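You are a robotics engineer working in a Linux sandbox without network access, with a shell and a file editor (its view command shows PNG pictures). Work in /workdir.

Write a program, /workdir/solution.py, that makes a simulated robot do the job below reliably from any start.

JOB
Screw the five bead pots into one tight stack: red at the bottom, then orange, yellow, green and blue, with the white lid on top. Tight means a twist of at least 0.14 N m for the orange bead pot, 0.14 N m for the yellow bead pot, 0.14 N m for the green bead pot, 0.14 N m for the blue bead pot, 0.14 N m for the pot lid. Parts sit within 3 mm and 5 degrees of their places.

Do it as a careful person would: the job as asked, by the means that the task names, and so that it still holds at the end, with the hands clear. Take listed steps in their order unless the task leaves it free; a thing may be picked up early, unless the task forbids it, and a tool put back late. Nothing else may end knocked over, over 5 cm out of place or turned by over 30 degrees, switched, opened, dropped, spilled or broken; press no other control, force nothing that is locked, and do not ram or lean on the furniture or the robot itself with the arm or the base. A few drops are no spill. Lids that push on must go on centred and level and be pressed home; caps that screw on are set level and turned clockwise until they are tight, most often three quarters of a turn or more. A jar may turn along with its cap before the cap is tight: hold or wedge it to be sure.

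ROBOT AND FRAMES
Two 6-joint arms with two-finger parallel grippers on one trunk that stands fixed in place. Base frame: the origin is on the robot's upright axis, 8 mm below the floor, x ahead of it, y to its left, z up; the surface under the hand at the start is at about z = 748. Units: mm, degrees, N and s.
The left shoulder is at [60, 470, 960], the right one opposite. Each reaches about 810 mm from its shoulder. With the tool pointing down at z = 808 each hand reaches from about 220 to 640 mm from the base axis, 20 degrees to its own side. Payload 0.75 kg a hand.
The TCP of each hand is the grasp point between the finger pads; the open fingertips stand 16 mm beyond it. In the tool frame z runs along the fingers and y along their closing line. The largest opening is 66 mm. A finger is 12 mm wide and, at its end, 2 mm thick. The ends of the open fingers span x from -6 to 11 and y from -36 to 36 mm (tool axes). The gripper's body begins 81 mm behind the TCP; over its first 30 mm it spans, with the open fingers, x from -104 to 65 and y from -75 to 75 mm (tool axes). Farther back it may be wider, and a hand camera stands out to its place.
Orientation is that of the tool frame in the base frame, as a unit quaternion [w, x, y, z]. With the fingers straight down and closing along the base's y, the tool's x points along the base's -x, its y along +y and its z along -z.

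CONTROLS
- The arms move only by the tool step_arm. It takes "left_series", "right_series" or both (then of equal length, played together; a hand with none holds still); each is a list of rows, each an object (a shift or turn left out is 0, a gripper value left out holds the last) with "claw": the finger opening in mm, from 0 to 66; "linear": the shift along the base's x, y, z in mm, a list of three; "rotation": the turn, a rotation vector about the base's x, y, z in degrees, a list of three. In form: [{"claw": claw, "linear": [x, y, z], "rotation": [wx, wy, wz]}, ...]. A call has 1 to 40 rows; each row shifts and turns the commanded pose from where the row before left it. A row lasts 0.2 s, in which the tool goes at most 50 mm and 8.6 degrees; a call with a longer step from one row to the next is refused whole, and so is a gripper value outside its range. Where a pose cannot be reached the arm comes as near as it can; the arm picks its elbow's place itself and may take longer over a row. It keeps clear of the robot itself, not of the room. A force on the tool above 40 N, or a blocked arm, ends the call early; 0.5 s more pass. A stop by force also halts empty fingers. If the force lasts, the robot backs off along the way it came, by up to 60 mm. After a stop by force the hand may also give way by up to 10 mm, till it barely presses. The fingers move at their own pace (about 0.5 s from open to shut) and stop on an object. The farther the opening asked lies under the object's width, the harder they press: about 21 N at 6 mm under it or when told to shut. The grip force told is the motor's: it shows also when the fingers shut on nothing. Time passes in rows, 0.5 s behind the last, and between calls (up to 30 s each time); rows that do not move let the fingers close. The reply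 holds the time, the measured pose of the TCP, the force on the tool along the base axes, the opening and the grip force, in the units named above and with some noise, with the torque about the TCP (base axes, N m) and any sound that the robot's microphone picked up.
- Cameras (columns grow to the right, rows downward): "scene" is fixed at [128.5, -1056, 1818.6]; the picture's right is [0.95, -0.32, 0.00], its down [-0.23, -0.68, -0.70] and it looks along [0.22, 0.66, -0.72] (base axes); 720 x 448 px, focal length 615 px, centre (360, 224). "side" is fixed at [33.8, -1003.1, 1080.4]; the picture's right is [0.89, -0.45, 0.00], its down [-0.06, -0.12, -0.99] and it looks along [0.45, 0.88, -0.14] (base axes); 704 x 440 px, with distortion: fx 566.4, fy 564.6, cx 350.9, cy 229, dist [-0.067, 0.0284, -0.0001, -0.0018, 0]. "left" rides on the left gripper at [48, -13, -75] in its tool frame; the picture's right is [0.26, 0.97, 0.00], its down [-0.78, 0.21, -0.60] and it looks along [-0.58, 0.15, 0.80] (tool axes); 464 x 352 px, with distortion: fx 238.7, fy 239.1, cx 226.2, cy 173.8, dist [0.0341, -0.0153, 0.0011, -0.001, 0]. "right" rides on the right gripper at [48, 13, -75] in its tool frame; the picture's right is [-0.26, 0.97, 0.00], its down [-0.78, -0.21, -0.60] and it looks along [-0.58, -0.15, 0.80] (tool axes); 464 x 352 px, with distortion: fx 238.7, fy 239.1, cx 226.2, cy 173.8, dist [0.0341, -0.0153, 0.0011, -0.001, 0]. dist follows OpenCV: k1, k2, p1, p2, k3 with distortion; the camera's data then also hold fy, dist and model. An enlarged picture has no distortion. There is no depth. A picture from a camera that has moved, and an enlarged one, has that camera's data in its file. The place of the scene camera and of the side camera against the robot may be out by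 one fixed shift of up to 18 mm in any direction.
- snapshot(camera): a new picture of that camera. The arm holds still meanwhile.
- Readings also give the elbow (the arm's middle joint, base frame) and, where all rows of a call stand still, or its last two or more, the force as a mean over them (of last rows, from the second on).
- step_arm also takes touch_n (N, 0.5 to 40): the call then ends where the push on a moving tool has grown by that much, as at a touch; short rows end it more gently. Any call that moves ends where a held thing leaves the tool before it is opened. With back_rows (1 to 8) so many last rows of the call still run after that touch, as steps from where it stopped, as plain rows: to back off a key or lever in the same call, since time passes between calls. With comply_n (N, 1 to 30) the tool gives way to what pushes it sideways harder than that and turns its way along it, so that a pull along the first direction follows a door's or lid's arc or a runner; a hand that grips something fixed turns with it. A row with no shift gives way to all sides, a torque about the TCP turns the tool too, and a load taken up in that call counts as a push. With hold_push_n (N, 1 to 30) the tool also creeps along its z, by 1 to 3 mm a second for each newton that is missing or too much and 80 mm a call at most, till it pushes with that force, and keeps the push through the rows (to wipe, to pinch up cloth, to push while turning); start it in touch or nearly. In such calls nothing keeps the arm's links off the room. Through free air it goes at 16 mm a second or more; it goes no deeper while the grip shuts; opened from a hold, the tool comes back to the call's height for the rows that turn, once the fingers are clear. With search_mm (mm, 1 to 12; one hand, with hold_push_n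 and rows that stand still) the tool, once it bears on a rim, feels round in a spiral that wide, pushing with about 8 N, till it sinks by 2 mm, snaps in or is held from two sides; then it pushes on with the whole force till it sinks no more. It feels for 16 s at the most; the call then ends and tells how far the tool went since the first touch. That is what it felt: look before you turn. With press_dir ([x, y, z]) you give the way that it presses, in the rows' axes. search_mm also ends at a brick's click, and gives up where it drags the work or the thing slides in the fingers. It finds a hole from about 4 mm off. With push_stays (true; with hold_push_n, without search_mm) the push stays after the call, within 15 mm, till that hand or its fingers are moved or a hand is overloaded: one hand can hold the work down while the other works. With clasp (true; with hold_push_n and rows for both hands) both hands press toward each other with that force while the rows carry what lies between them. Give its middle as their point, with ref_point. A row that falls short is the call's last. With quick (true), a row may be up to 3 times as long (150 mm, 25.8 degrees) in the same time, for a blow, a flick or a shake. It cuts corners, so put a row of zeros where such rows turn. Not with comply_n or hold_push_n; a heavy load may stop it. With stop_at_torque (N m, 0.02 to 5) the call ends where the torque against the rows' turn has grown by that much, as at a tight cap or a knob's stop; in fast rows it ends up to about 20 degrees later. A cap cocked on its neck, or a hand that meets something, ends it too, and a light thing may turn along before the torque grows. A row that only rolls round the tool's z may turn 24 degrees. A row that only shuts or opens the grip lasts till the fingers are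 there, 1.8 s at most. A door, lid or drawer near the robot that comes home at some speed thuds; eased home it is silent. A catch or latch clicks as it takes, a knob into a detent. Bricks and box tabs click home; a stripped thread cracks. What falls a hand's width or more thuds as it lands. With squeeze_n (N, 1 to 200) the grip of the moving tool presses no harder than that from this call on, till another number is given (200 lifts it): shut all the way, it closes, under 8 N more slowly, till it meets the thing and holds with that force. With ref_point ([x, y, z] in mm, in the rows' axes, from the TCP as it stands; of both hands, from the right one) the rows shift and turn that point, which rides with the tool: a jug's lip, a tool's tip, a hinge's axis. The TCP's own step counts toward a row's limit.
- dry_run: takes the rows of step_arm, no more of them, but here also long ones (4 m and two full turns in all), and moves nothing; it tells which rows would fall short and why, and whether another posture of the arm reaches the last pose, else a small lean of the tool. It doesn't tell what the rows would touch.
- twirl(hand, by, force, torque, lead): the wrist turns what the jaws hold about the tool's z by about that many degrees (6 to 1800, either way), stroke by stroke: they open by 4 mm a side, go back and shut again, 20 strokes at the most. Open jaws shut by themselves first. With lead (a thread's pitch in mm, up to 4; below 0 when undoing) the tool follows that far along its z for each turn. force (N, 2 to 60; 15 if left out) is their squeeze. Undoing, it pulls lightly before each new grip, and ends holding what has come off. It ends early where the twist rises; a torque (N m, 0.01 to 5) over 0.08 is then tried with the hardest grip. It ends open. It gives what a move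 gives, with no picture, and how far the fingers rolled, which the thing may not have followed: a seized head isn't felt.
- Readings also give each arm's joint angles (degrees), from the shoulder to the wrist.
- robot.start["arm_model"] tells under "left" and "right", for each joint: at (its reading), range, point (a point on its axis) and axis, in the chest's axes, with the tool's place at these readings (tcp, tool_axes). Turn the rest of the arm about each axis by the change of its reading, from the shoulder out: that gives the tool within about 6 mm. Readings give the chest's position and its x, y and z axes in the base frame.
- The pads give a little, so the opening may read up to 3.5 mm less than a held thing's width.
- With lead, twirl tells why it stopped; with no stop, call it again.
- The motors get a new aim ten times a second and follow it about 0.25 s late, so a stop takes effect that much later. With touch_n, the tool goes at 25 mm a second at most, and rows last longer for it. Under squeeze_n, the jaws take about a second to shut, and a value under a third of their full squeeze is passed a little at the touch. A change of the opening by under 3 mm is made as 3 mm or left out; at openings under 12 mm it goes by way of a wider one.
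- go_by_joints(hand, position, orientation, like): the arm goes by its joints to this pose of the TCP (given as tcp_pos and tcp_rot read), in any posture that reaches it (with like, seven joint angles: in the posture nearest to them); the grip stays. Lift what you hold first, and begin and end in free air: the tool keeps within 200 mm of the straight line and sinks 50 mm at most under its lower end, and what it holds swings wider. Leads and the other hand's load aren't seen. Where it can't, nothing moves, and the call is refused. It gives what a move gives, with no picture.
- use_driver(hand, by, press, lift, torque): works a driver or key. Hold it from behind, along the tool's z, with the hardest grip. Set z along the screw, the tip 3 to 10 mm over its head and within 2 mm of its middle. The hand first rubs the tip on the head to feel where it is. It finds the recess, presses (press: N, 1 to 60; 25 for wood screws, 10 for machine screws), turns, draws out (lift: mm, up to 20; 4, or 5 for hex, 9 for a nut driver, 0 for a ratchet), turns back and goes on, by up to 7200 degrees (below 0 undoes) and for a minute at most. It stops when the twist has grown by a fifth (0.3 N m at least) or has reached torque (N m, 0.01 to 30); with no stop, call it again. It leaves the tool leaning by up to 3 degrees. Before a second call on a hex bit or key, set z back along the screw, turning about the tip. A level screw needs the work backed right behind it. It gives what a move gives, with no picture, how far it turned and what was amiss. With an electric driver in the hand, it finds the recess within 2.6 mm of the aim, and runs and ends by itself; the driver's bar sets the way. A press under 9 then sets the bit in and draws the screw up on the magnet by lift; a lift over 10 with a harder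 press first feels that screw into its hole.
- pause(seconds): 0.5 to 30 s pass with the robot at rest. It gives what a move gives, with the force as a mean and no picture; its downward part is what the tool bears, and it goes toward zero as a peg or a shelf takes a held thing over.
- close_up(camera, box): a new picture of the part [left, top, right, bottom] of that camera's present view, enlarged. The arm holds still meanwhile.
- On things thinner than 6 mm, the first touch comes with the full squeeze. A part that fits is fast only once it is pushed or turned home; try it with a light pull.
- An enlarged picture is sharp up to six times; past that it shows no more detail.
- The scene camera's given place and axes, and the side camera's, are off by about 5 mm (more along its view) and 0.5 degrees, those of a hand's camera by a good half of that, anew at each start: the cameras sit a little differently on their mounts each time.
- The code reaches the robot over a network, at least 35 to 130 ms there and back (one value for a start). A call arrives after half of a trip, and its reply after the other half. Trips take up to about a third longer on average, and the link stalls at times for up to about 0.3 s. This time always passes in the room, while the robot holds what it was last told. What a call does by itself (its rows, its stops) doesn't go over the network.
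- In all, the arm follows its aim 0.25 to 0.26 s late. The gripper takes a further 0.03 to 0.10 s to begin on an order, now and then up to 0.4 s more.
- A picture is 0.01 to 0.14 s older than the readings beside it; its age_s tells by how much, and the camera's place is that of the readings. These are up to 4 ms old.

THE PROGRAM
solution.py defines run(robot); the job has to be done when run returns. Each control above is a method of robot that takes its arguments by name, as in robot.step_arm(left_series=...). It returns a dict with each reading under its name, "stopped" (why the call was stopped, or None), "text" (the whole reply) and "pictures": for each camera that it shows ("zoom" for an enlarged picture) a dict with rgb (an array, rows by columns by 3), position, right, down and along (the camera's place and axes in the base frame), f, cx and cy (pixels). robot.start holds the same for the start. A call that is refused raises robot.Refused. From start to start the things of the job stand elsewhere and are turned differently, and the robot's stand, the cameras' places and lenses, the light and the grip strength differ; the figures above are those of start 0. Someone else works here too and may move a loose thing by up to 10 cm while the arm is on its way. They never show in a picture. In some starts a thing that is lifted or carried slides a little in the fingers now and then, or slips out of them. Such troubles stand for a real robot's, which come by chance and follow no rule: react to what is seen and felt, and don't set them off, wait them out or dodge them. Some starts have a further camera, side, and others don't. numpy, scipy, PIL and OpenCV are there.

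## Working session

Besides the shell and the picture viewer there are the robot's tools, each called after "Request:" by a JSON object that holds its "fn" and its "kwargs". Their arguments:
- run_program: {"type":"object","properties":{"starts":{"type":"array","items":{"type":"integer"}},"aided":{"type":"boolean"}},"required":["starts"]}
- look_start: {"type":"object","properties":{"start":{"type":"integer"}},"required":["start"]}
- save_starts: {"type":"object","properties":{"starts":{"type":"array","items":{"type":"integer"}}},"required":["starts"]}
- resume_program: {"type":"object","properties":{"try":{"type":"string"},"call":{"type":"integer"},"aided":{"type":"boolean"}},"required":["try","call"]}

Start 0 reads:
t: 0.0
left_tcp_pos: [345.5, 236.0, 1041.8]
left_tcp_rot: [-0.009, 0.001, 1.0, 0.007]
left_ft_force: [-0.6, -1.0, 0.5]
left_moment: [-0.02, 0.03, 0.0]
left_gripper_width: 66.0
left_gripper_force: 0.0
left_joint angles: [39.3, 2.8, 0.0, 90.1, 0.1, 88.4, 39.1]
left_elbow: [116.9, 423.0, 1257.0]
right_tcp_pos: [365.3, -663.2, 965.2]
right_tcp_rot: [-0.011, 0.001, 1.0, 0.006]
right_ft_force: [-0.2, 0.0, 0.6]
right_moment: [0.01, 0.03, -0.01]
right_gripper_width: 66.0
right_gripper_force: 0.0
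right_joint angles: [-32.3, 4.1, 0.0, 103.4, -0.1, 74.1, -32.2]
right_elbow: [127.9, -513.1, 1254.9]
chest position: [0.0, -0.1, 960.1]
chest axes: [[1.0, 0.0, 0.0], [0.0, 1.0, 0.0], [0.0, 0.0, 1.0]]
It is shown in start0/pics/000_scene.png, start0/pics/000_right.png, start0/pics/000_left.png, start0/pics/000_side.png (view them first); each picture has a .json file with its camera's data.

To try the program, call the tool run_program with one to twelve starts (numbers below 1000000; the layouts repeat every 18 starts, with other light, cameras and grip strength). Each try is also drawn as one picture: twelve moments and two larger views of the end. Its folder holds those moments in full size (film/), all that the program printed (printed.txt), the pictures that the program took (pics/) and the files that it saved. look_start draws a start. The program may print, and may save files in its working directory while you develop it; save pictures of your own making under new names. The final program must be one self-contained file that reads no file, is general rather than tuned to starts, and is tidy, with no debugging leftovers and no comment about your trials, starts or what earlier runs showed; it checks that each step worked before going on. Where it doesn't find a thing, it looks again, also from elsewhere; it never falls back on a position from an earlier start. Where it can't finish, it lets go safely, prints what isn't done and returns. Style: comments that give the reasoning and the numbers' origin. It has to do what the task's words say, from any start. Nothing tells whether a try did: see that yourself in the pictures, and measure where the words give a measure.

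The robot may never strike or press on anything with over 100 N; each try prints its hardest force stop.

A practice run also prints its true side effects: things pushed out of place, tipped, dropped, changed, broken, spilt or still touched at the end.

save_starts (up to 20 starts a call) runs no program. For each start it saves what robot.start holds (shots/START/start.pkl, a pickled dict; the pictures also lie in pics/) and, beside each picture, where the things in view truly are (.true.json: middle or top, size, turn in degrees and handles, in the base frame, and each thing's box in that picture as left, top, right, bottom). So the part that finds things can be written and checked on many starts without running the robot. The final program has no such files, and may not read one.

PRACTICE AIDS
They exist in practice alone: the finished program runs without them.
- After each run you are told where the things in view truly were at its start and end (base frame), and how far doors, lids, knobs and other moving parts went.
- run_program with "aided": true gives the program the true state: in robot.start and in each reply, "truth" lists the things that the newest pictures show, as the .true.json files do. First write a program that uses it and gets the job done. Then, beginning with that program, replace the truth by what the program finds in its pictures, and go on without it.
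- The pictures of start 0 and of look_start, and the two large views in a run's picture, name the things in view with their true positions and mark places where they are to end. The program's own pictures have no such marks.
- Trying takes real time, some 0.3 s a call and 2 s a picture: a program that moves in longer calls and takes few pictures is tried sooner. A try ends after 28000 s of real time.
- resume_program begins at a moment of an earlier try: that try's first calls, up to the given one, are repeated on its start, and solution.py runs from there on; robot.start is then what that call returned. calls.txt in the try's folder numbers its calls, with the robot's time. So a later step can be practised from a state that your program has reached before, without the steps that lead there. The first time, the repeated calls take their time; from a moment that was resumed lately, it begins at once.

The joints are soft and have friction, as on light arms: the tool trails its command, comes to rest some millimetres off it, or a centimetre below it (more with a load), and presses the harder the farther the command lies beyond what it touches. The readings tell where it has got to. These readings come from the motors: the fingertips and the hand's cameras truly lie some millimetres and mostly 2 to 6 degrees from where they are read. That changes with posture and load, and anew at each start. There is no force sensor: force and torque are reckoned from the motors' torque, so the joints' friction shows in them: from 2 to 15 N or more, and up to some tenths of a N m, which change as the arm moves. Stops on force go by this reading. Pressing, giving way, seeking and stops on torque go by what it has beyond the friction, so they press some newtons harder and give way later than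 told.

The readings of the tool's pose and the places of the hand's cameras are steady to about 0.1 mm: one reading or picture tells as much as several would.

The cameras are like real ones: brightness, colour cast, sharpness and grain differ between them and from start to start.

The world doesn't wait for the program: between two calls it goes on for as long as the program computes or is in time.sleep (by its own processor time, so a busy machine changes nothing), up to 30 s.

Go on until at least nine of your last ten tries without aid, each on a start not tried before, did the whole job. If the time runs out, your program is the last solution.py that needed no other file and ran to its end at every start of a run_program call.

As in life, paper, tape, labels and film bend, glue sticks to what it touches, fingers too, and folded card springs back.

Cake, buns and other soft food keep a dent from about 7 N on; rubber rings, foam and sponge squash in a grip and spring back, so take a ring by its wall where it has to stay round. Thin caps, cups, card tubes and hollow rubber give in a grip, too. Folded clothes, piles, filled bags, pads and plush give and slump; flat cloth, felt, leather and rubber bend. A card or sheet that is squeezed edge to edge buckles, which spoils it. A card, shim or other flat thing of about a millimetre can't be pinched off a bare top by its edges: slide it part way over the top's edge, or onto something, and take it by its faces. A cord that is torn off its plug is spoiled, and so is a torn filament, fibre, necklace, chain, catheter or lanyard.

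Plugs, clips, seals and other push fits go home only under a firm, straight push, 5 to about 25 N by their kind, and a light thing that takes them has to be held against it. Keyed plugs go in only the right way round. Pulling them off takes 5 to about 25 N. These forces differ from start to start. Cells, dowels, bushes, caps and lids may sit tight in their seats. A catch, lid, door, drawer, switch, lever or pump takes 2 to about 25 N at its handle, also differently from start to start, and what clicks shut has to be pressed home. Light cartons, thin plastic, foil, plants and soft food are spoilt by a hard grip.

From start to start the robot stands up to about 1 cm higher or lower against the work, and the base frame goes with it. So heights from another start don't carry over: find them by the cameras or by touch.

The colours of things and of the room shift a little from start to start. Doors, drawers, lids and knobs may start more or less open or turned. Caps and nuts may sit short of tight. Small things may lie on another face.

```bash
cd /workdir; ls -laR . | head -50; for f in start0/pics/*.json; do echo $f; cat $f; echo; done; nproc; free -g; python3 -V
```

```text
.:
total 16
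drwxr-xr-x  4 agent agent 4096 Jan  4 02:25 .
drwxr-xr-x 22 root  root  4096 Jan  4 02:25 ..
drwxr-xr-x  2 agent agent 4096 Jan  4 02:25 pics
drwxr-xr-x  3 agent agent 4096 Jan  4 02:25 start0

./pics:
total 8
drwxr-xr-x 2 agent agent 4096 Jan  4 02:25 .
drwxr-xr-x 4 agent agent 4096 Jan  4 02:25 ..

./start0:
total 12
drwxr-xr-x 3 agent agent 4096 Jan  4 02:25 .
drwxr-xr-x 4 agent agent 4096 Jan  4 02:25 ..
drwxr-xr-x 2 agent agent 4096 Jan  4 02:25 pics

./start0/pics:
total 1268
drwxr-xr-x 2 agent agent   4096 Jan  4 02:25 .
drwxr-xr-x 3 agent agent   4096 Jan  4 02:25 ..
-rw-r--r-- 1 agent agent    274 Jan  1  1970 000_left.json
-rw-r--r-- 1 agent agent 190322 Jan  1  1970 000_left.png
-rw-r--r-- 1 agent agent    273 Jan  1  1970 000_right.json
-rw-r--r-- 1 agent agent 205879 Jan  1  1970 000_right.png
-rw-r--r-- 1 agent agent    197 Jan  1  1970 000_scene.json
-rw-r--r-- 1 agent agent 522571 Jan  1  1970 000_scene.png
-rw-r--r-- 1 agent agent    276 Jan  1  1970 000_side.json
-rw-r--r-- 1 agent agent 347633 Jan  1  1970 000_side.png
start0/pics/000_left.json
{"position": [298.0, 223.1, 1117.6], "right": [-0.2526, 0.9674, 0.0164], "down": [0.7867, 0.1955, 0.5856], "along": [0.5633, 0.1609, -0.8104], "f": 238.7, "cx": 226.2, "cy": 173.8, "fy": 239.1, "dist": [0.0341, -0.0153, 0.0011, -0.001, 0], "model": "radial", "age_s": 0.038}
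start0/pics/000_right.json
{"position": [318.7, -652.2, 1041.6], "right": [0.2584, 0.966, 0.006], "down": [0.7889, -0.2145, 0.5759], "along": [0.5576, -0.144, -0.8175], "f": 238.7, "cx": 226.2, "cy": 173.8, "fy": 239.1, "dist": [0.0341, -0.0153, 0.0011, -0.001, 0], "model": "radial", "age_s": 0.048}
start0/pics/000_scene.json
{"position": [128.5, -1056.0, 1818.6], "right": [0.9491, -0.315, 0.0], "down": [-0.2263, -0.6818, -0.6956], "along": [0.2191, 0.6602, -0.7184], "f": 615.4, "cx": 360.0, "cy": 224.0, "age_s": 0.064}
start0/pics/000_side.json
{"position": [33.8, -1003.1, 1080.4], "right": [0.8931, -0.4498, 0.0], "down": [-0.0611, -0.1214, -0.9907], "along": [0.4456, 0.8848, -0.1359], "f": 566.4, "cx": 350.9, "cy": 229.0, "fy": 564.6, "dist": [-0.067, 0.0284, -0.0001, -0.0018, 0], "model": "radial", "age_s": 0.079}
2
               total        used        free      shared  buff/cache   available
Mem:               3           0           3           0           0           3
Swap:              0           0           0
Python 3.13.15
```

View /workdir/start0/pics/000_scene.png

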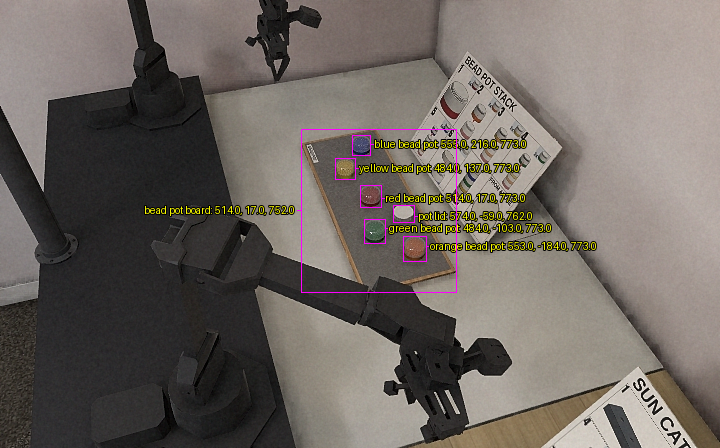

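View /workdir/start0/pics/000_right.png

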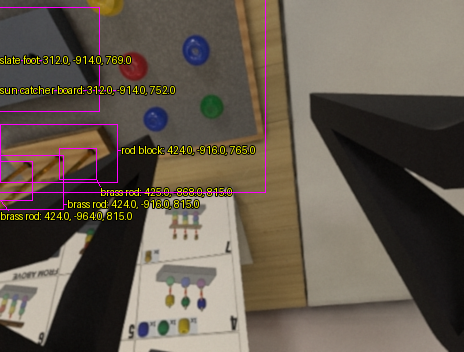

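View /workdir/start0/pics/000_left.png

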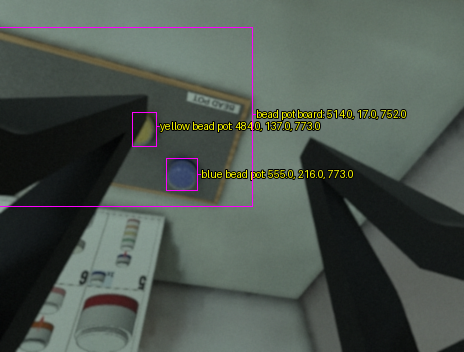

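View /workdir/start0/pics/000_side.png

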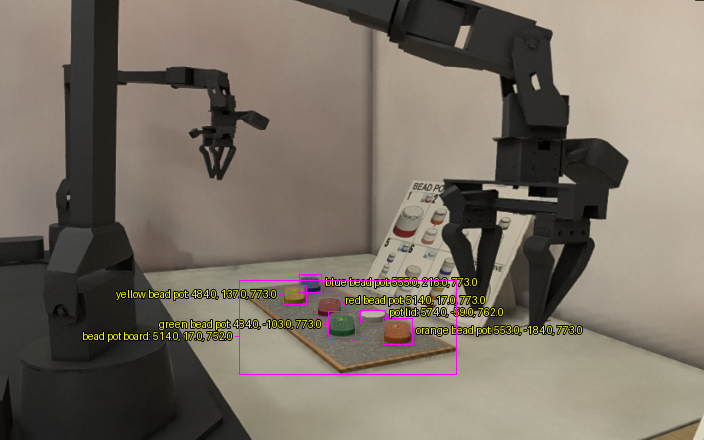

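Request:
{"fn": "save_starts", "kwargs": {"starts": [0,1,2,3,4,5,6,7,8,9,10,11,12,13,14,15,16,17]}}

```text
shots/0: start.pkl, pics/000_scene.true.json, pics/000_right.true.json, pics/000_left.true.json, pics/000_side.true.json
shots/1: start.pkl, pics/000_scene.true.json, pics/000_right.true.json, pics/000_left.true.json, pics/000_side.true.json
shots/2: start.pkl, pics/000_scene.true.json, pics/000_right.true.json, pics/000_left.true.json, pics/000_side.true.json
shots/3: start.pkl, pics/000_scene.true.json, pics/000_right.true.json, pics/000_left.true.json, pics/000_side.true.json
shots/4: start.pkl, pics/000_scene.true.json, pics/000_right.true.json, pics/000_left.true.json, pics/000_side.true.json
shots/5: start.pkl, pics/000_scene.true.json, pics/000_right.true.json, pics/000_left.true.json, pics/000_side.true.json
shots/6: start.pkl, pics/000_scene.true.json, pics/000_right.true.json, pics/000_left.true.json, pics/000_side.true.json
shots/7: start.pkl, pics/000_scene.true.json, pics/000_right.true.json, pics/000_left.true.json, pics/000_side.true.json
shots/8: start.pkl, pics/000_scene.true.json, pics/000_right.true.json, pics/000_left.true.json, pics/000_side.true.json
shots/9: start.pkl, pics/000_scene.true.json, pics/000_right.true.json, pics/000_left.true.json, pics/000_side.true.json
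shots/10: start.pkl, pics/000_scene.true.json, pics/000_right.true.json, pics/000_left.true.json, pics/000_side.true.json
shots/11: start.pkl, pics/000_scene.true.json, pics/000_right.true.json, pics/000_left.true.json, pics/000_side.true.json
shots/12: start.pkl, pics/000_scene.true.json, pics/000_right.true.json, pics/000_left.true.json, pics/000_side.true.json
shots/13: start.pkl, pics/000_scene.true.json, pics/000_right.true.json, pics/000_left.true.json, pics/000_side.true.json
shots/14: start.pkl, pics/000_scene.true.json, pics/000_right.true.json, pics/000_left.true.json, pics/000_side.true.json
shots/15: start.pkl, pics/000_scene.true.json, pics/000_right.true.json, pics/000_left.true.json, pics/000_side.true.json
shots/16: start.pkl, pics/000_scene.true.json, pics/000_right.true.json, pics/000_left.true.json, pics/000_side.true.json
shots/17: start.pkl, pics/000_scene.true.json, pics/000_right.true.json, pics/000_left.true.json, pics/000_side.true.json
```

```bash
cd /workdir; ls shots/0/pics; cat shots/0/pics/000_scene.true.json; echo; python3 -c "
import pickle,pprint
d=pickle.load(open('shots/0/start.pkl','rb'))
for k,v in d.items():
    if k=='pictures':
        for c,p in v.items(): print(c,{a:(b if a!='rgb' else b.shape) for a,b in p.items()})
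    else: print(k); pprint.pprint(v,width=200)
"; python3 -c "
import json
for s in range(18):
    t=json.load(open(f'/workdir/shots/{s}/pics/000_scene.true.json'))
    print(s, t if s==1 else '')
"; python3 -c "import cv2,scipy,numpy,PIL;print(cv2.__version__,scipy.__version__,numpy.__version__)"; pip list 2>/dev/null
```

```text
000_left.json
000_left.png
000_left.true.json
000_right.json
000_right.png
000_right.true.json
000_scene.json
000_scene.png
000_scene.true.json
000_side.json
000_side.png
000_side.true.json
{"time_s": 0.0, "things": [{"name": "red bead pot", "centre": [514.0, 17.0, 773.0], "size": [50.0, 50.0, 34.0], "yaw": -90.0, "tilt": 0, "foot_top_z": [756.0, 789.0], "box": [360, 185, 381, 207]}, {"name": "orange bead pot", "centre": [553.0, -184.0, 773.0], "size": [50.0, 50.0, 34.0], "yaw": -90.0, "tilt": 0, "foot_top_z": [756.0, 789.0], "box": [403, 236, 426, 261]}, {"name": "yellow bead pot", "centre": [484.0, 137.0, 773.0], "size": [50.0, 50.0, 34.0], "yaw": -90.0, "tilt": 0, "foot_top_z": [756.0, 789.0], "box": [335, 158, 355, 179]}, {"name": "green bead pot", "centre": [484.0, -103.0, 773.0], "size": [50.0, 50.0, 34.0], "yaw": -90.0, "tilt": 0, "foot_top_z": [756.0, 789.0], "box": [364, 219, 385, 243]}, {"name": "blue bead pot", "centre": [555.0, 216.0, 773.0], "size": [50.0, 50.0, 34.0], "yaw": -90.0, "tilt": 0, "foot_top_z": [756.0, 789.0], "box": [352, 135, 370, 155]}, {"name": "pot lid", "centre": [574.0, -59.0, 762.0], "size": [50.0, 50.0, 12.0], "yaw": -90.0, "tilt": 0, "foot_top_z": [756.0, 768.0], "box": [393, 205, 414, 222]}, {"name": "brass rod", "centre": [425.0, -868.0, 815.0], "size": [8.0, 8.0, 111.0], "yaw": -91.0, "tilt": 0, "foot_top_z": [760.0, 871.0]}, {"name": "brass rod", "centre": [424.0, -916.0, 815.0], "size": [8.0, 8.0, 111.0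], "yaw": -91.0, "tilt": 0, "foot_top_z": [760.0, 871.0]}, {"name": "slate foot", "centre": [312.0, -914.0, 769.0], "size": [190.0, 70.0, 26.0], "yaw": -91.0, "tilt": 0, "foot_top_z": [756.0, 782.0]}, {"name": "rod block", "centre": [424.0, -916.0, 765.0], "size": [140.0, 52.0, 18.0], "yaw": -91.0, "tilt": 0, "foot_top_z": [756.0, 774.0]}, {"name": "sun catcher board", "centre": [312.0, -914.0, 752.0], "size": [540.0, 300.0, 8.0], "yaw": -91.0, "tilt": 0, "foot_top_z": [748.0, 756.0]}, {"name": "brass rod", "centre": [424.0, -964.0, 815.0], "size": [8.0, 8.0, 111.0], "yaw": -91.0, "tilt": 0, "foot_top_z": [760.0, 871.0]}, {"name": "bead pot board", "centre": [514.0, 17.0, 752.0], "size": [560.0, 220.0, 8.0], "yaw": -90.0, "tilt": 0, "foot_top_z": [748.0, 756.0], "box": [301, 129, 456, 292]}]}
stopped
None
text
('t: 0.0\n'
 'left_tcp_pos: [345.5, 236.0, 1041.8]\n'
 'left_tcp_rot: [-0.009, 0.001, 1.0, 0.007]\n'
 'left_ft_force: [-0.6, -1.0, 0.5]\n'
 'left_moment: [-0.02, 0.03, 0.0]\n'
 'left_gripper_width: 66.0\n'
 'left_gripper_force: 0.0\n'
 'left_joint angles: [39.3, 2.8, 0.0, 90.1, 0.1, 88.4, 39.1]\n'
 'left_elbow: [116.9, 423.0, 1257.0]\n'
 'right_tcp_pos: [365.3, -663.2, 965.2]\n'
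 'right_tcp_rot: [-0.011, 0.001, 1.0, 0.006]\n'
 'right_ft_force: [-0.2, 0.0, 0.6]\n'
 'right_moment: [0.01, 0.03, -0.01]\n'
 'right_gripper_width: 66.0\n'
 'right_gripper_force: 0.0\n'
 'right_joint angles: [-32.3, 4.1, 0.0, 103.4, -0.1, 74.1, -32.2]\n'
 'right_elbow: [127.9, -513.1, 1254.9]\n'
 'chest position: [0.0, -0.1, 960.1]\n'
 'chest axes: [[1.0, 0.0, 0.0], [0.0, 1.0, 0.0], [0.0, 0.0, 1.0]]')
t
0.0
left_tcp_pos
[345.5, 236.0, 1041.8]
left_tcp_rot
[-0.009, 0.001, 1.0, 0.007]
left_ft_force
[-0.6, -1.0, 0.5]
left_moment
[-0.02, 0.03, 0.0]
left_gripper_width
66.0
left_gripper_force
0.0
left_joint angles
[39.3, 2.8, 0.0, 90.1, 0.1, 88.4, 39.1]
left_elbow
[116.9, 423.0, 1257.0]
right_tcp_pos
[365.3, -663.2, 965.2]
right_tcp_rot
[-0.011, 0.001, 1.0, 0.006]
right_ft_force
[-0.2, 0.0, 0.6]
right_moment
[0.01, 0.03, -0.01]
right_gripper_width
66.0
right_gripper_force
0.0
right_joint angles
[-32.3, 4.1, 0.0, 103.4, -0.1, 74.1, -32.2]
right_elbow
[127.9, -513.1, 1254.9]
chest position
[0.0, -0.1, 960.1]
chest axes
[[1.0, 0.0, 0.0], [0.0, 1.0, 0.0], [0.0, 0.0, 1.0]]
scene {'position': array([  128.5, -1056. ,  1818.6]), 'right': array([ 0.9491, -0.315 ,  0.    ]), 'down': array([-0.2263, -0.6818, -0.6956]), 'along': array([ 0.2191,  0.6602, -0.7184]), 'f': 615.4, 'cx': 360.0, 'cy': 224.0, 'age_s': 0.064, 'rgb': (448, 720, 3)}
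right {'position': array([ 318.7, -652.2, 1041.6]), 'right': array([0.2584, 0.966 , 0.006 ]), 'down': array([ 0.7889, -0.2145,  0.5759]), 'along': array([ 0.5576, -0.144 , -0.8175]), 'f': 238.7, 'cx': 226.2, 'cy': 173.8, 'fy': 239.1, 'dist': array([ 0.0341, -0.0153,  0.0011, -0.001 ,  0.    ]), 'model': 'radial', 'age_s': 0.048, 'rgb': (352, 464, 3)}
left {'position': array([ 298. ,  223.1, 1117.6]), 'right': array([-0.2526,  0.9674,  0.0164]), 'down': array([0.7867, 0.1955, 0.5856]), 'along': array([ 0.5633,  0.1609, -0.8104]), 'f': 238.7, 'cx': 226.2, 'cy': 173.8, 'fy': 239.1, 'dist': array([ 0.0341, -0.0153,  0.0011, -0.001 ,  0.    ]), 'model': 'radial', 'age_s': 0.038, 'rgb': (352, 464, 3)}
side {'position': array([   33.8, -1003.1,  1080.4]), 'right': array([ 0.8931, -0.4498,  0.    ]), 'down': array([-0.0611, -0.1214, -0.9907]), 'along': array([ 0.4456,  0.8848, -0.1359]), 'f': 566.4, 'cx': 350.9, 'cy': 229.0, 'fy': 564.6, 'dist': array([-0.067 ,  0.0284, -0.0001, -0.0018,  0.    ]), 'model': 'radial', 'age_s': 0.079, 'rgb': (440, 704, 3)}
arm_model
{'left': {'at': [39.31, 2.78, 0.0, 90.13, 0.07, 88.38, 39.12],
          'axis': [[0.0, 0.0, -1.0], [0.6335, 0.7737, 0.0], [0.0, 0.0, 0.0], [0.6335, 0.7737, 0.0], [-0.7727, 0.6327, 0.0508], [0.6335, 0.7737, -0.0013], [0.0182, -0.0133, 0.9997]],
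          'point': [[60.0, 470.0, -48.1], [60.0, 470.0, 0.0], [60.0, 470.0, 0.0], [117.3, 423.1, 296.8], [271.8, 296.6, 286.6], [349.1, 233.3, 281.5], [347.2, 234.7, 176.8]],
          'range': [[-175.0, 175.0], [-104.0, 70.0], [0.0, 0.0], [2.0, 178.0], [-175.0, 175.0], [-105.0, 126.0], [-175.0, 175.0]],
          'slides': [False, False, False, False, False, False, False],
          'tcp': [345.5, 235.9, 81.8],
          'tool_axes': [[-0.9998, 0.0024, 0.0175], [0.0026, 0.9999, 0.0132], [-0.0175, 0.0133, -0.9998]]},
 'right': {'at': [-32.28, 4.06, 0.0, 103.4, -0.12, 74.11, -32.19],
           'axis': [[0.0, 0.0, 1.0], [0.5341, 0.8454, 0.0], [0.0, 0.0, 0.0], [0.5341, 0.8454, 0.0], [0.8065, -0.5095, -0.3001], [0.5336, 0.8457, -0.0019], [-0.0243, 0.013, -0.9996]],
           'point': [[60.0, -470.0, -48.0], [60.0, -470.0, 0.0], [60.0, -470.0, 0.0], [128.2, -513.1, 295.0], [289.4, -615.0, 235.0], [370.1, -665.9, 205.0], [367.6, -664.5, 100.3]],
           'range': [[-175.0, 175.0], [-104.0, 70.0], [0.0, 0.0], [2.0, 178.0], [-175.0, 175.0], [-105.0, 126.0], [-175.0, 175.0]],
           'slides': [False, False, False, False, False, False, False],
           'tcp': [365.3, -663.3, 5.3],
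           'tool_axes': [[-0.9997, 0.0016, 0.0235], [0.0019, 0.9999, 0.013], [-0.0235, 0.013, -0.9996]]}}
0 
1 {'time_s': 0.0, 'things': [{'name': 'red bead pot', 'centre': [509.0, 25.0, 767.0], 'size': [50.0, 50.0, 34.0], 'yaw': -88.0, 'tilt': 0, 'foot_top_z': [750.0, 783.0], 'box': [307, 237, 336, 269]}, {'name': 'orange bead pot', 'centre': [557.0, -173.0, 767.0], 'size': [50.0, 50.0, 34.0], 'yaw': -88.0, 'tilt': 0, 'foot_top_z': [750.0, 783.0], 'box': [232, 178, 261, 208]}, {'name': 'yellow bead pot', 'centre': [475.0, 144.0, 767.0], 'size': [50.0, 50.0, 34.0], 'yaw': -88.0, 'tilt': 0, 'foot_top_z': [750.0, 783.0], 'box': [361, 276, 391, 310]}, {'name': 'green bead pot', 'centre': [484.0, -96.0, 767.0], 'size': [50.0, 50.0, 34.0], 'yaw': -88.0, 'tilt': 0, 'foot_top_z': [750.0, 783.0], 'box': [285, 188, 313, 217]}, {'name': 'blue bead pot', 'centre': [542.0, 226.0, 767.0], 'size': [50.0, 50.0, 34.0], 'yaw': -88.0, 'tilt': 0, 'foot_top_z': [750.0, 783.0], 'box': [356, 335, 388, 372]}, {'name': 'pot lid', 'centre': [572.0, -48.0, 756.0], 'size': [50.0, 50.0, 12.0], 'yaw': -88.0, 'tilt': 0, 'foot_top_z': [750.0, 762.0], 'box': [258, 231, 286, 258]}, {'name': 'bead pot board', 'centre': [509.0, 25.0, 746.0], 'size': [560.0, 220.0, 8.0], 'yaw': -88.0, 'tilt': 0, 'foot_top_z': [742.0, 750.0], 'box': [198, 141, 474, 426]}]}
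2 
3 
4 
5 
6 
7 
8 
9 
10 
11 
12 
13 
14 
15 
16 
17 
4.12.0 1.16.1 2.3.5
```

```bash
cd /workdir; cat > summ.py <<'E'
import json,pickle,numpy as np
from PIL import Image
ims=[]
for s in range(18):
    d=pickle.load(open(f'shots/{s}/start.pkl','rb'))
    th={}
    for c in d['pictures']:
        for t in json.load(open(f'shots/{s}/pics/000_{c}.true.json'))['things']: th[t['name']]=t
    print(s,list(d['pictures']),'L',d['left_tcp_pos'],'R',d['right_tcp_pos'],d['left_tcp_rot'],d['right_tcp_rot'])
    for c,p in d['pictures'].items(): print('    ',c,p['position'],p['along'],p['f'],p['rgb'].shape)
    print('    ',[(n.split()[0],t['centre'],t['yaw']) for n,t in th.items() if 'pot' in n])
    print('    ',[(n,t['centre']) for n,t in th.items() if 'pot' not in n])
E
python3 summ.py
python3 -c "
from PIL import Image
for c in ['scene','side']:
  W=Image.new('RGB',(2000,1500))
  for s in range(18):
    im=Image.open(f'/workdir/shots/{s}/pics/000_{c}.png'); im.thumbnail((500,300)); W.paste(im,((s%4)*500,(s//4)*300))
  W.save(f'/workdir/m_{c}.png')
"
```

```text
0 ['scene', 'right', 'left', 'side'] L [345.5, 236.0, 1041.8] R [365.3, -663.2, 965.2] [-0.009, 0.001, 1.0, 0.007] [-0.011, 0.001, 1.0, 0.006]
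     scene [  128.5 -1056.   1818.6] [ 0.2191  0.6602 -0.7184] 615.4 (448, 720, 3)
     right [ 318.7 -652.2 1041.6] [ 0.5576 -0.144  -0.8175] 238.7 (352, 464, 3)
     left [ 298.   223.1 1117.6] [ 0.5633  0.1609 -0.8104] 238.7 (352, 464, 3)
     side [   33.8 -1003.1  1080.4] [ 0.4456  0.8848 -0.1359] 566.4 (440, 704, 3)
     [('red', [514.0, 17.0, 773.0], -90.0), ('orange', [553.0, -184.0, 773.0], -90.0), ('yellow', [484.0, 137.0, 773.0], -90.0), ('green', [484.0, -103.0, 773.0], -90.0), ('blue', [555.0, 216.0, 773.0], -90.0), ('pot', [574.0, -59.0, 762.0], -90.0), ('bead', [514.0, 17.0, 752.0], -90.0)]
     [('brass rod', [424.0, -964.0, 815.0]), ('slate foot', [312.0, -914.0, 769.0]), ('rod block', [424.0, -916.0, 765.0]), ('sun catcher board', [312.0, -914.0, 752.0])]
1 ['scene', 'right', 'left', 'side'] L [339.7, 243.6, 1048.3] R [274.9, -86.1, 1053.1] [-0.009, 0.002, 1.0, 0.005] [-0.006, -0.004, 1.0, -0.01]
     scene [ 717.2  441.4 1531.6] [-0.3237 -0.4685 -0.8221] 500.3 (448, 720, 3)
     right [ 227.3  -73.  1128.7] [ 0.5695 -0.1662 -0.805 ] 238.7 (352, 464, 3)
     left [ 291.8  230.7 1124.1] [ 0.5649  0.1585 -0.8099] 238.7 (352, 464, 3)
     side [ -93.2 -486.2 1137.3] [ 0.68    0.6839 -0.2642] 566.4 (440, 704, 3)
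     [('red', [509.0, 25.0, 767.0], -88.0), ('orange', [557.0, -173.0, 767.0], -88.0), ('yellow', [475.0, 144.0, 767.0], -88.0), ('green', [484.0, -96.0, 767.0], -88.0), ('blue', [542.0, 226.0, 767.0], -88.0), ('pot', [572.0, -48.0, 756.0], -88.0), ('bead', [509.0, 25.0, 746.0], -88.0)]
     []
2 ['scene', 'right', 'left', 'side'] L [359.6, 213.2, 1007.1] R [283.7, -49.8, 1042.9] [-0.009, 0.001, 1.0, 0.007] [-0.006, -0.003, 1.0, -0.01]
     scene [ 212.7 -568.3 1360.5] [ 0.3532  0.7354 -0.5783] 615.4 (448, 720, 3)
     right [ 236.3  -37.  1118. ] [ 0.5697 -0.1629 -0.8055] 238.7 (352, 464, 3)
     left [ 312.3  200.  1083.1] [ 0.5637  0.1639 -0.8096] 238.7 (352, 464, 3)
     side [ -162.1 -1266.1  1441.1] [ 0.4822  0.8061 -0.343 ] 566.4 (440, 704, 3)
     [('red', [516.0, 19.0, 770.0], -93.0), ('orange', [544.0, -183.0, 770.0], -93.0), ('yellow', [493.0, 141.0, 770.0], -93.0), ('green', [479.0, -99.0, 770.0], -93.0), ('blue', [567.0, 216.0, 770.0], -93.0), ('pot', [571.0, -59.0, 759.0], -93.0), ('bead', [516.0, 19.0, 749.0], -93.0)]
     []
3 ['scene', 'right', 'left', 'side'] L [365.1, 203.0, 1040.6] R [357.2, -676.2, 968.7] [-0.009, 0.001, 1.0, 0.008] [-0.011, 0.002, 1.0, 0.007]
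     scene [ 662.7  364.3 1626.5] [-0.2192 -0.3655 -0.9046] 615.4 (448, 720, 3)
     right [ 310.3 -665.  1044.9] [ 0.5589 -0.1455 -0.8163] 238.7 (352, 464, 3)
     left [ 317.7  190.1 1116.6] [ 0.5639  0.1627 -0.8096] 238.7 (352, 464, 3)
     side [-155.6 -895.3 1121.6] [ 0.6796  0.7137 -0.1697] 566.4 (440, 704, 3)
     [('red', [521.0, -4.0, 774.0], -94.0), ('orange', [547.0, -206.0, 774.0], -94.0), ('yellow', [500.0, 118.0, 774.0], -94.0), ('green', [483.0, -121.0, 774.0], -94.0), ('blue', [575.0, 193.0, 774.0], -94.0), ('pot', [575.0, -83.0, 763.0], -94.0), ('bead', [521.0, -4.0, 753.0], -94.0)]
     [('brass rod', [357.0, -982.0, 816.0]), ('rod block', [361.0, -935.0, 766.0]), ('slate foot', [250.0, -924.0, 770.0]), ('sun catcher board', [250.0, -924.0, 753.0])]
4 ['scene', 'right', 'left', 'side'] L [340.4, 243.7, 1082.3] R [282.1, -57.3, 1062.7] [-0.008, 0.002, 1.0, 0.007] [-0.007, -0.004, 1.0, -0.012]
     scene [ 125.  -468.6 1390.9] [ 0.4255  0.6701 -0.6082] 615.4 (448, 720, 3)
     right [ 234.7  -44.  1137.9] [ 0.5668 -0.1652 -0.8071] 238.7 (352, 464, 3)
     left [ 292.8  231.  1158.3] [ 0.5643  0.1623 -0.8095] 238.7 (352, 464, 3)
     side [ -139.5 -1323.4  1180.7] [ 0.406   0.8988 -0.1654] 566.4 (440, 704, 3)
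     [('red', [514.0, 25.0, 774.0], -85.0), ('orange', [570.0, -171.0, 774.0], -85.0), ('yellow', [474.0, 142.0, 774.0], -85.0), ('green', [494.0, -97.0, 774.0], -85.0), ('blue', [538.0, 227.0, 774.0], -85.0), ('pot', [580.0, -45.0, 764.0], -85.0), ('bead', [514.0, 25.0, 754.0], -85.0)]
     []
5 ['scene', 'right', 'left', 'side'] L [436.6, 303.9, 1036.4] R [349.7, -685.7, 962.9] [-0.01, 0.001, 1.0, 0.004] [-0.01, 0.001, 1.0, 0.008]
     scene [  71.1 -680.1 1635.2] [ 0.3683  0.4684 -0.8031] 437.9 (448, 720, 3)
     right [ 303.2 -674.9 1039. ] [ 0.5588 -0.1417 -0.8171] 238.7 (352, 464, 3)
     left [ 389.   291.6 1112.7] [ 0.5617  0.1576 -0.8122] 238.7 (352, 464, 3)
     side [-160.7  459.1 1183.6] [ 0.7248 -0.6176 -0.3054] 563.8 (440, 704, 3)
     [('red', [536.0, -22.0, 759.0], -91.0), ('orange', [572.0, -222.0, 759.0], -91.0), ('yellow', [508.0, 99.0, 759.0], -91.0), ('green', [503.0, -141.0, 759.0], -91.0), ('blue', [579.0, 177.0, 759.0], -91.0), ('pot', [594.0, -98.0, 748.0], -91.0)]
     [('brass rod', [388.0, -1002.0, 801.0]), ('slate foot', [279.0, -946.0, 755.0]), ('rod block', [391.0, -954.0, 751.0]), ('sun catcher board', [279.0, -946.0, 738.0])]
6 ['scene', 'right', 'left', 'side'] L [306.6, 178.5, 1077.2] R [276.0, -85.0, 1065.2] [-0.007, 0.001, 1.0, 0.009] [-0.005, -0.003, 1.0, -0.01]
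     scene [ 209.5  480.9 1484.3] [ 0.4197 -0.5451 -0.7257] 615.4 (448, 720, 3)
     right [ 228.   -71.7 1140.6] [ 0.5681 -0.1655 -0.8061] 238.7 (352, 464, 3)
     left [ 258.9  165.4 1152.7] [ 0.5646  0.1651 -0.8086] 238.7 (352, 464, 3)
     side [ 140.  -688.3 1055.3] [ 0.4557  0.8715 -0.1812] 566.4 (440, 704, 3)
     [('red', [523.0, 2.0, 761.0], -86.0), ('orange', [578.0, -195.0, 761.0], -86.0), ('yellow', [485.0, 119.0, 761.0], -86.0), ('green', [502.0, -120.0, 761.0], -86.0), ('blue', [549.0, 204.0, 761.0], -86.0), ('pot', [589.0, -69.0, 750.0], -86.0), ('bead', [523.0, 2.0, 740.0], -86.0)]
     []
7 ['scene', 'right', 'left', 'side'] L [306.8, 177.5, 1088.8] R [344.2, -70.2, 967.9] [-0.007, 0.001, 1.0, 0.008] [-0.007, -0.003, 1.0, -0.01]
     scene [ 258.4 -563.8 1349.3] [ 0.3035  0.749  -0.589 ] 615.4 (448, 720, 3)
     right [ 296.9  -57.3 1043.3] [ 0.5663 -0.1635 -0.8078] 238.7 (352, 464, 3)
     left [ 259.1  164.7 1164.7] [ 0.5665  0.1646 -0.8075] 238.7 (352, 464, 3)
     side [-135.6  426.1 1120.3] [ 0.8043 -0.5226 -0.2829] 566.4 (440, 704, 3)
     [('red', [504.0, 18.0, 764.0], -85.0), ('orange', [563.0, -177.0, 764.0], -85.0), ('yellow', [463.0, 135.0, 764.0], -85.0), ('green', [486.0, -104.0, 764.0], -85.0), ('blue', [525.0, 221.0, 764.0], -85.0), ('pot', [571.0, -51.0, 753.0], -85.0), ('bead', [504.0, 18.0, 743.0], -85.0)]
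     []
8 ['scene', 'right', 'left', 'side'] L [356.7, 218.6, 1068.3] R [336.6, -103.5, 1015.6] [-0.009, 0.001, 1.0, 0.007] [-0.007, -0.004, 1.0, -0.009]
     scene [ 314.7 -514.  1440.8] [ 0.2511  0.6761 -0.6927] 615.4 (448, 720, 3)
     right [ 289.1  -90.4 1091. ] [ 0.5672 -0.1624 -0.8074] 238.7 (352, 464, 3)
     left [ 309.6  205.6 1144.1] [ 0.5636  0.1643 -0.8096] 238.7 (352, 464, 3)
     side [  41.3 -986.4 1101.1] [ 0.4007  0.9004 -0.1696] 566.4 (440, 704, 3)
     [('red', [524.0, 18.0, 759.0], -89.0), ('orange', [568.0, -181.0, 759.0], -89.0), ('yellow', [491.0, 137.0, 759.0], -89.0), ('green', [497.0, -103.0, 759.0], -89.0), ('blue', [560.0, 218.0, 759.0], -89.0), ('pot', [586.0, -56.0, 748.0], -89.0), ('bead', [524.0, 18.0, 738.0], -89.0)]
     []
9 ['scene', 'right', 'left', 'side'] L [453.9, 355.2, 987.8] R [343.2, -77.3, 1014.5] [-0.01, 0.001, 1.0, 0.003] [-0.007, -0.004, 1.0, -0.01]
     scene [ 256.2 -532.8 1460.6] [ 0.4015  0.5984 -0.6933] 615.4 (448, 720, 3)
     right [ 295.8  -64.1 1090.1] [ 0.5672 -0.1642 -0.807 ] 238.7 (352, 464, 3)
     left [ 406.6  343.  1063.9] [ 0.5623  0.156  -0.8121] 238.7 (352, 464, 3)
     side [ -26.5 -991.6 1106.4] [ 0.4674  0.8671 -0.1721] 566.4 (440, 704, 3)
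     [('red', [500.0, 7.0, 759.0], -95.0), ('orange', [521.0, -196.0, 759.0], -95.0), ('yellow', [481.0, 129.0, 759.0], -95.0), ('green', [459.0, -110.0, 759.0], -95.0), ('blue', [558.0, 202.0, 759.0], -95.0), ('pot', [553.0, -74.0, 748.0], -95.0), ('bead', [500.0, 7.0, 738.0], -95.0)]
     []
10 ['scene', 'right', 'left', 'side'] L [357.6, 216.7, 1062.7] R [341.5, -87.3, 1018.3] [-0.009, 0.002, 1.0, 0.008] [-0.007, -0.004, 1.0, -0.01]
     scene [ 367.9 -584.4 1345.6] [ 0.1449  0.7915 -0.5937] 615.4 (448, 720, 3)
     right [ 293.9  -74.1 1093.7] [ 0.5664 -0.1629 -0.8079] 238.7 (352, 464, 3)
     left [ 310.1  203.7 1138.6] [ 0.5638  0.1635 -0.8096] 238.7 (352, 464, 3)
     side [ -125.7 -1243.3  1463.6] [ 0.3919  0.8433 -0.3679] 566.4 (440, 704, 3)
     [('red', [510.0, 38.0, 758.0], -88.0), ('orange', [556.0, -161.0, 758.0], -88.0), ('yellow', [477.0, 157.0, 758.0], -88.0), ('green', [484.0, -83.0, 758.0], -88.0), ('blue', [544.0, 239.0, 758.0], -88.0), ('pot', [573.0, -35.0, 747.0], -88.0), ('bead', [510.0, 38.0, 737.0], -88.0)]
     []
11 ['scene', 'right', 'left', 'side'] L [357.5, 304.3, 1044.6] R [343.1, -76.2, 1004.9] [-0.009, 0.001, 1.0, 0.005] [-0.006, -0.004, 1.0, -0.01]
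     scene [ 329.7 -585.6 1304.4] [ 0.1804  0.8139 -0.5523] 603.5 (448, 720, 3)
     right [ 295.7  -63.  1080.1] [ 0.5674 -0.1643 -0.8069] 238.7 (352, 464, 3)
     left [ 310.1  291.6 1120.8] [ 0.5621  0.1595 -0.8116] 238.7 (352, 464, 3)
     side [  226.7 -1383.5  1296.7] [ 0.1638  0.9509 -0.2625] 566.4 (440, 704, 3)
     [('red', [525.0, 28.0, 762.0], -87.0), ('orange', [576.0, -170.0, 762.0], -87.0), ('yellow', [489.0, 146.0, 762.0], -87.0), ('green', [501.0, -94.0, 762.0], -87.0), ('blue', [554.0, 229.0, 762.0], -87.0), ('pot', [589.0, -44.0, 751.0], -87.0), ('bead', [525.0, 28.0, 741.0], -87.0)]
     []
12 ['scene', 'right', 'left', 'side'] L [312.8, 165.7, 1097.8] R [362.7, -666.4, 956.7] [-0.007, 0.002, 1.0, 0.009] [-0.012, 0.001, 1.0, 0.006]
     scene [ 125.2 -814.2 1513.8] [ 0.2893  0.6478 -0.7048] 454.4 (448, 720, 3)
     right [ 316.2 -655.4 1033.1] [ 0.555  -0.1432 -0.8194] 238.7 (352, 464, 3)
     left [ 264.9  152.6 1173.4] [ 0.5656  0.1644 -0.8082] 238.7 (352, 464, 3)
     side [-206.4  325.2 1195.5] [ 0.7656 -0.5206 -0.3779] 565.8 (440, 704, 3)
     [('red', [517.0, 10.0, 762.0], -87.0), ('orange', [567.0, -188.0, 762.0], -87.0), ('yellow', [480.0, 128.0, 762.0], -87.0), ('green', [493.0, -112.0, 762.0], -87.0), ('blue', [546.0, 212.0, 762.0], -87.0), ('pot', [581.0, -62.0, 752.0], -87.0), ('bead', [517.0, 10.0, 742.0], -87.0)]
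     [('brass rod', [466.0, -944.0, 805.0]), ('slate foot', [352.0, -901.0, 759.0]), ('sun catcher board', [352.0, -901.0, 742.0]), ('rod block', [464.0, -897.0, 755.0]), ('top rail', [252.0, -905.0, 761.0])]
13 ['scene', 'right', 'left', 'side'] L [349.6, 230.9, 1069.8] R [375.1, -646.7, 965.4] [-0.009, 0.001, 1.0, 0.007] [-0.011, 0.002, 1.0, 0.006]
     scene [ 282.4 -832.9 1551.8] [ 0.1982  0.7837 -0.5887] 615.4 (448, 720, 3)
     right [ 328.5 -635.6 1041.6] [ 0.5584 -0.1447 -0.8168] 238.7 (352, 464, 3)
     left [ 301.9  217.9 1145.5] [ 0.5646  0.1629 -0.8092] 238.7 (352, 464, 3)
     side [ -159.1 -1205.2  1328.4] [ 0.4676  0.8297 -0.3049] 566.4 (440, 704, 3)
     [('red', [505.0, 42.0, 769.0], -87.0), ('orange', [555.0, -156.0, 769.0], -87.0), ('yellow', [469.0, 160.0, 769.0], -87.0), ('green', [481.0, -80.0, 769.0], -87.0), ('blue', [535.0, 243.0, 769.0], -87.0), ('pot', [568.0, -30.0, 758.0], -87.0), ('bead', [505.0, 42.0, 748.0], -87.0)]
     [('brass rod', [499.0, -932.0, 812.0]), ('slate foot', [384.0, -891.0, 765.0]), ('sun catcher board', [384.0, -891.0, 748.0]), ('top rail', [284.0, -898.0, 767.0]), ('rod block', [496.0, -884.0, 761.0]), ('rail rest', [284.0, -898.0, 757.0])]
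14 ['scene', 'right', 'left', 'side'] L [348.4, 231.7, 1069.9] R [344.3, -71.4, 1029.2] [-0.009, 0.001, 1.0, 0.006] [-0.008, -0.004, 1.0, -0.01]
     scene [  10.8 -778.3 1589.8] [ 0.4343  0.6789 -0.5921] 615.4 (448, 720, 3)
     right [ 297.3  -58.3 1104.8] [ 0.5661 -0.1631 -0.808 ] 238.7 (352, 464, 3)
     left [ 301.   218.9 1145.6] [ 0.5638  0.1621 -0.8098] 238.7 (352, 464, 3)
     side [ 825.1 -628.5 1218.3] [-0.3863  0.8025 -0.4547] 506.2 (440, 704, 3)
     [('red', [541.0, -11.0, 767.0], -90.0), ('orange', [580.0, -211.0, 767.0], -90.0), ('yellow', [511.0, 109.0, 767.0], -90.0), ('green', [511.0, -131.0, 767.0], -90.0), ('blue', [581.0, 189.0, 767.0], -90.0), ('pot', [601.0, -86.0, 756.0], -90.0), ('bead', [541.0, -11.0, 746.0], -90.0)]
     []
15 ['scene', 'right', 'left', 'side'] L [304.5, 181.3, 1086.8] R [371.2, -653.3, 953.4] [-0.007, 0.001, 1.0, 0.008] [-0.012, 0.001, 1.0, 0.006]
     scene [ 178.7 -836.  1522.2] [ 0.2069  0.6755 -0.7077] 451.2 (448, 720, 3)
     right [ 324.8 -642.  1029.5] [ 0.5576 -0.1422 -0.8178] 238.7 (352, 464, 3)
     left [ 256.8  168.4 1162.8] [ 0.566   0.1667 -0.8074] 238.7 (352, 464, 3)
     side [ -269.4 -1187.7  1239.2] [ 0.5558  0.8021 -0.2184] 566.4 (440, 704, 3)
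     [('red', [507.0, 30.0, 761.0], -86.0), ('orange', [562.0, -166.0, 761.0], -86.0), ('yellow', [469.0, 148.0, 761.0], -86.0), ('green', [486.0, -91.0, 761.0], -86.0), ('blue', [533.0, 233.0, 761.0], -86.0), ('pot', [573.0, -40.0, 750.0], -86.0), ('bead', [507.0, 30.0, 740.0], -86.0)]
     [('brass rod', [464.0, -934.0, 804.0]), ('slate foot', [351.0, -890.0, 757.0]), ('sun catcher board', [351.0, -890.0, 740.0]), ('rod block', [463.0, -886.0, 753.0])]
16 ['scene', 'right', 'left', 'side'] L [309.6, 171.0, 1072.9] R [268.9, -105.0, 1065.2] [-0.008, 0.001, 1.0, 0.008] [-0.006, -0.004, 1.0, -0.009]
     scene [ 370.4 -485.1 1520.9] [ 0.1824  0.5964 -0.7817] 593.8 (448, 720, 3)
     right [ 221.6  -91.9 1140.7] [ 0.5683 -0.1651 -0.8061] 238.7 (352, 464, 3)
     left [ 261.9  158.1 1148.6] [ 0.5655  0.1635 -0.8084] 238.7 (352, 464, 3)
     side [-115.3  437.1 1066. ] [ 0.7733 -0.6    -0.205 ] 566.4 (440, 704, 3)
     [('red', [519.0, -18.0, 767.0], -90.0), ('orange', [558.0, -218.0, 767.0], -90.0), ('yellow', [490.0, 102.0, 767.0], -90.0), ('green', [489.0, -138.0, 767.0], -90.0), ('blue', [560.0, 182.0, 767.0], -90.0), ('pot', [579.0, -93.0, 756.0], -90.0), ('bead', [519.0, -18.0, 746.0], -90.0)]
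     []
17 ['scene', 'right', 'left', 'side'] L [342.9, 238.7, 1066.4] R [338.8, -97.2, 1005.7] [-0.009, 0.002, 1.0, 0.006] [-0.007, -0.003, 1.0, -0.01]
     scene [ 301.4 -525.  1436.2] [ 0.2564  0.6965 -0.6702] 615.4 (448, 720, 3)
     right [ 291.5  -84.  1081.2] [ 0.5655 -0.166  -0.8079] 238.7 (352, 464, 3)
     left [ 295.8  225.9 1142.2] [ 0.5627  0.1602 -0.811 ] 238.7 (352, 464, 3)
     side [ -433.1 -1067.7  1469.4] [ 0.5845  0.7229 -0.3685] 566.4 (440, 704, 3)
     [('red', [520.0, 26.0, 768.0], -87.0), ('orange', [569.0, -172.0, 768.0], -87.0), ('yellow', [485.0, 144.0, 768.0], -87.0), ('green', [496.0, -95.0, 768.0], -87.0), ('blue', [551.0, 227.0, 768.0], -87.0), ('pot', [584.0, -46.0, 757.0], -87.0), ('bead', [520.0, 26.0, 747.0], -87.0)]
     []
```

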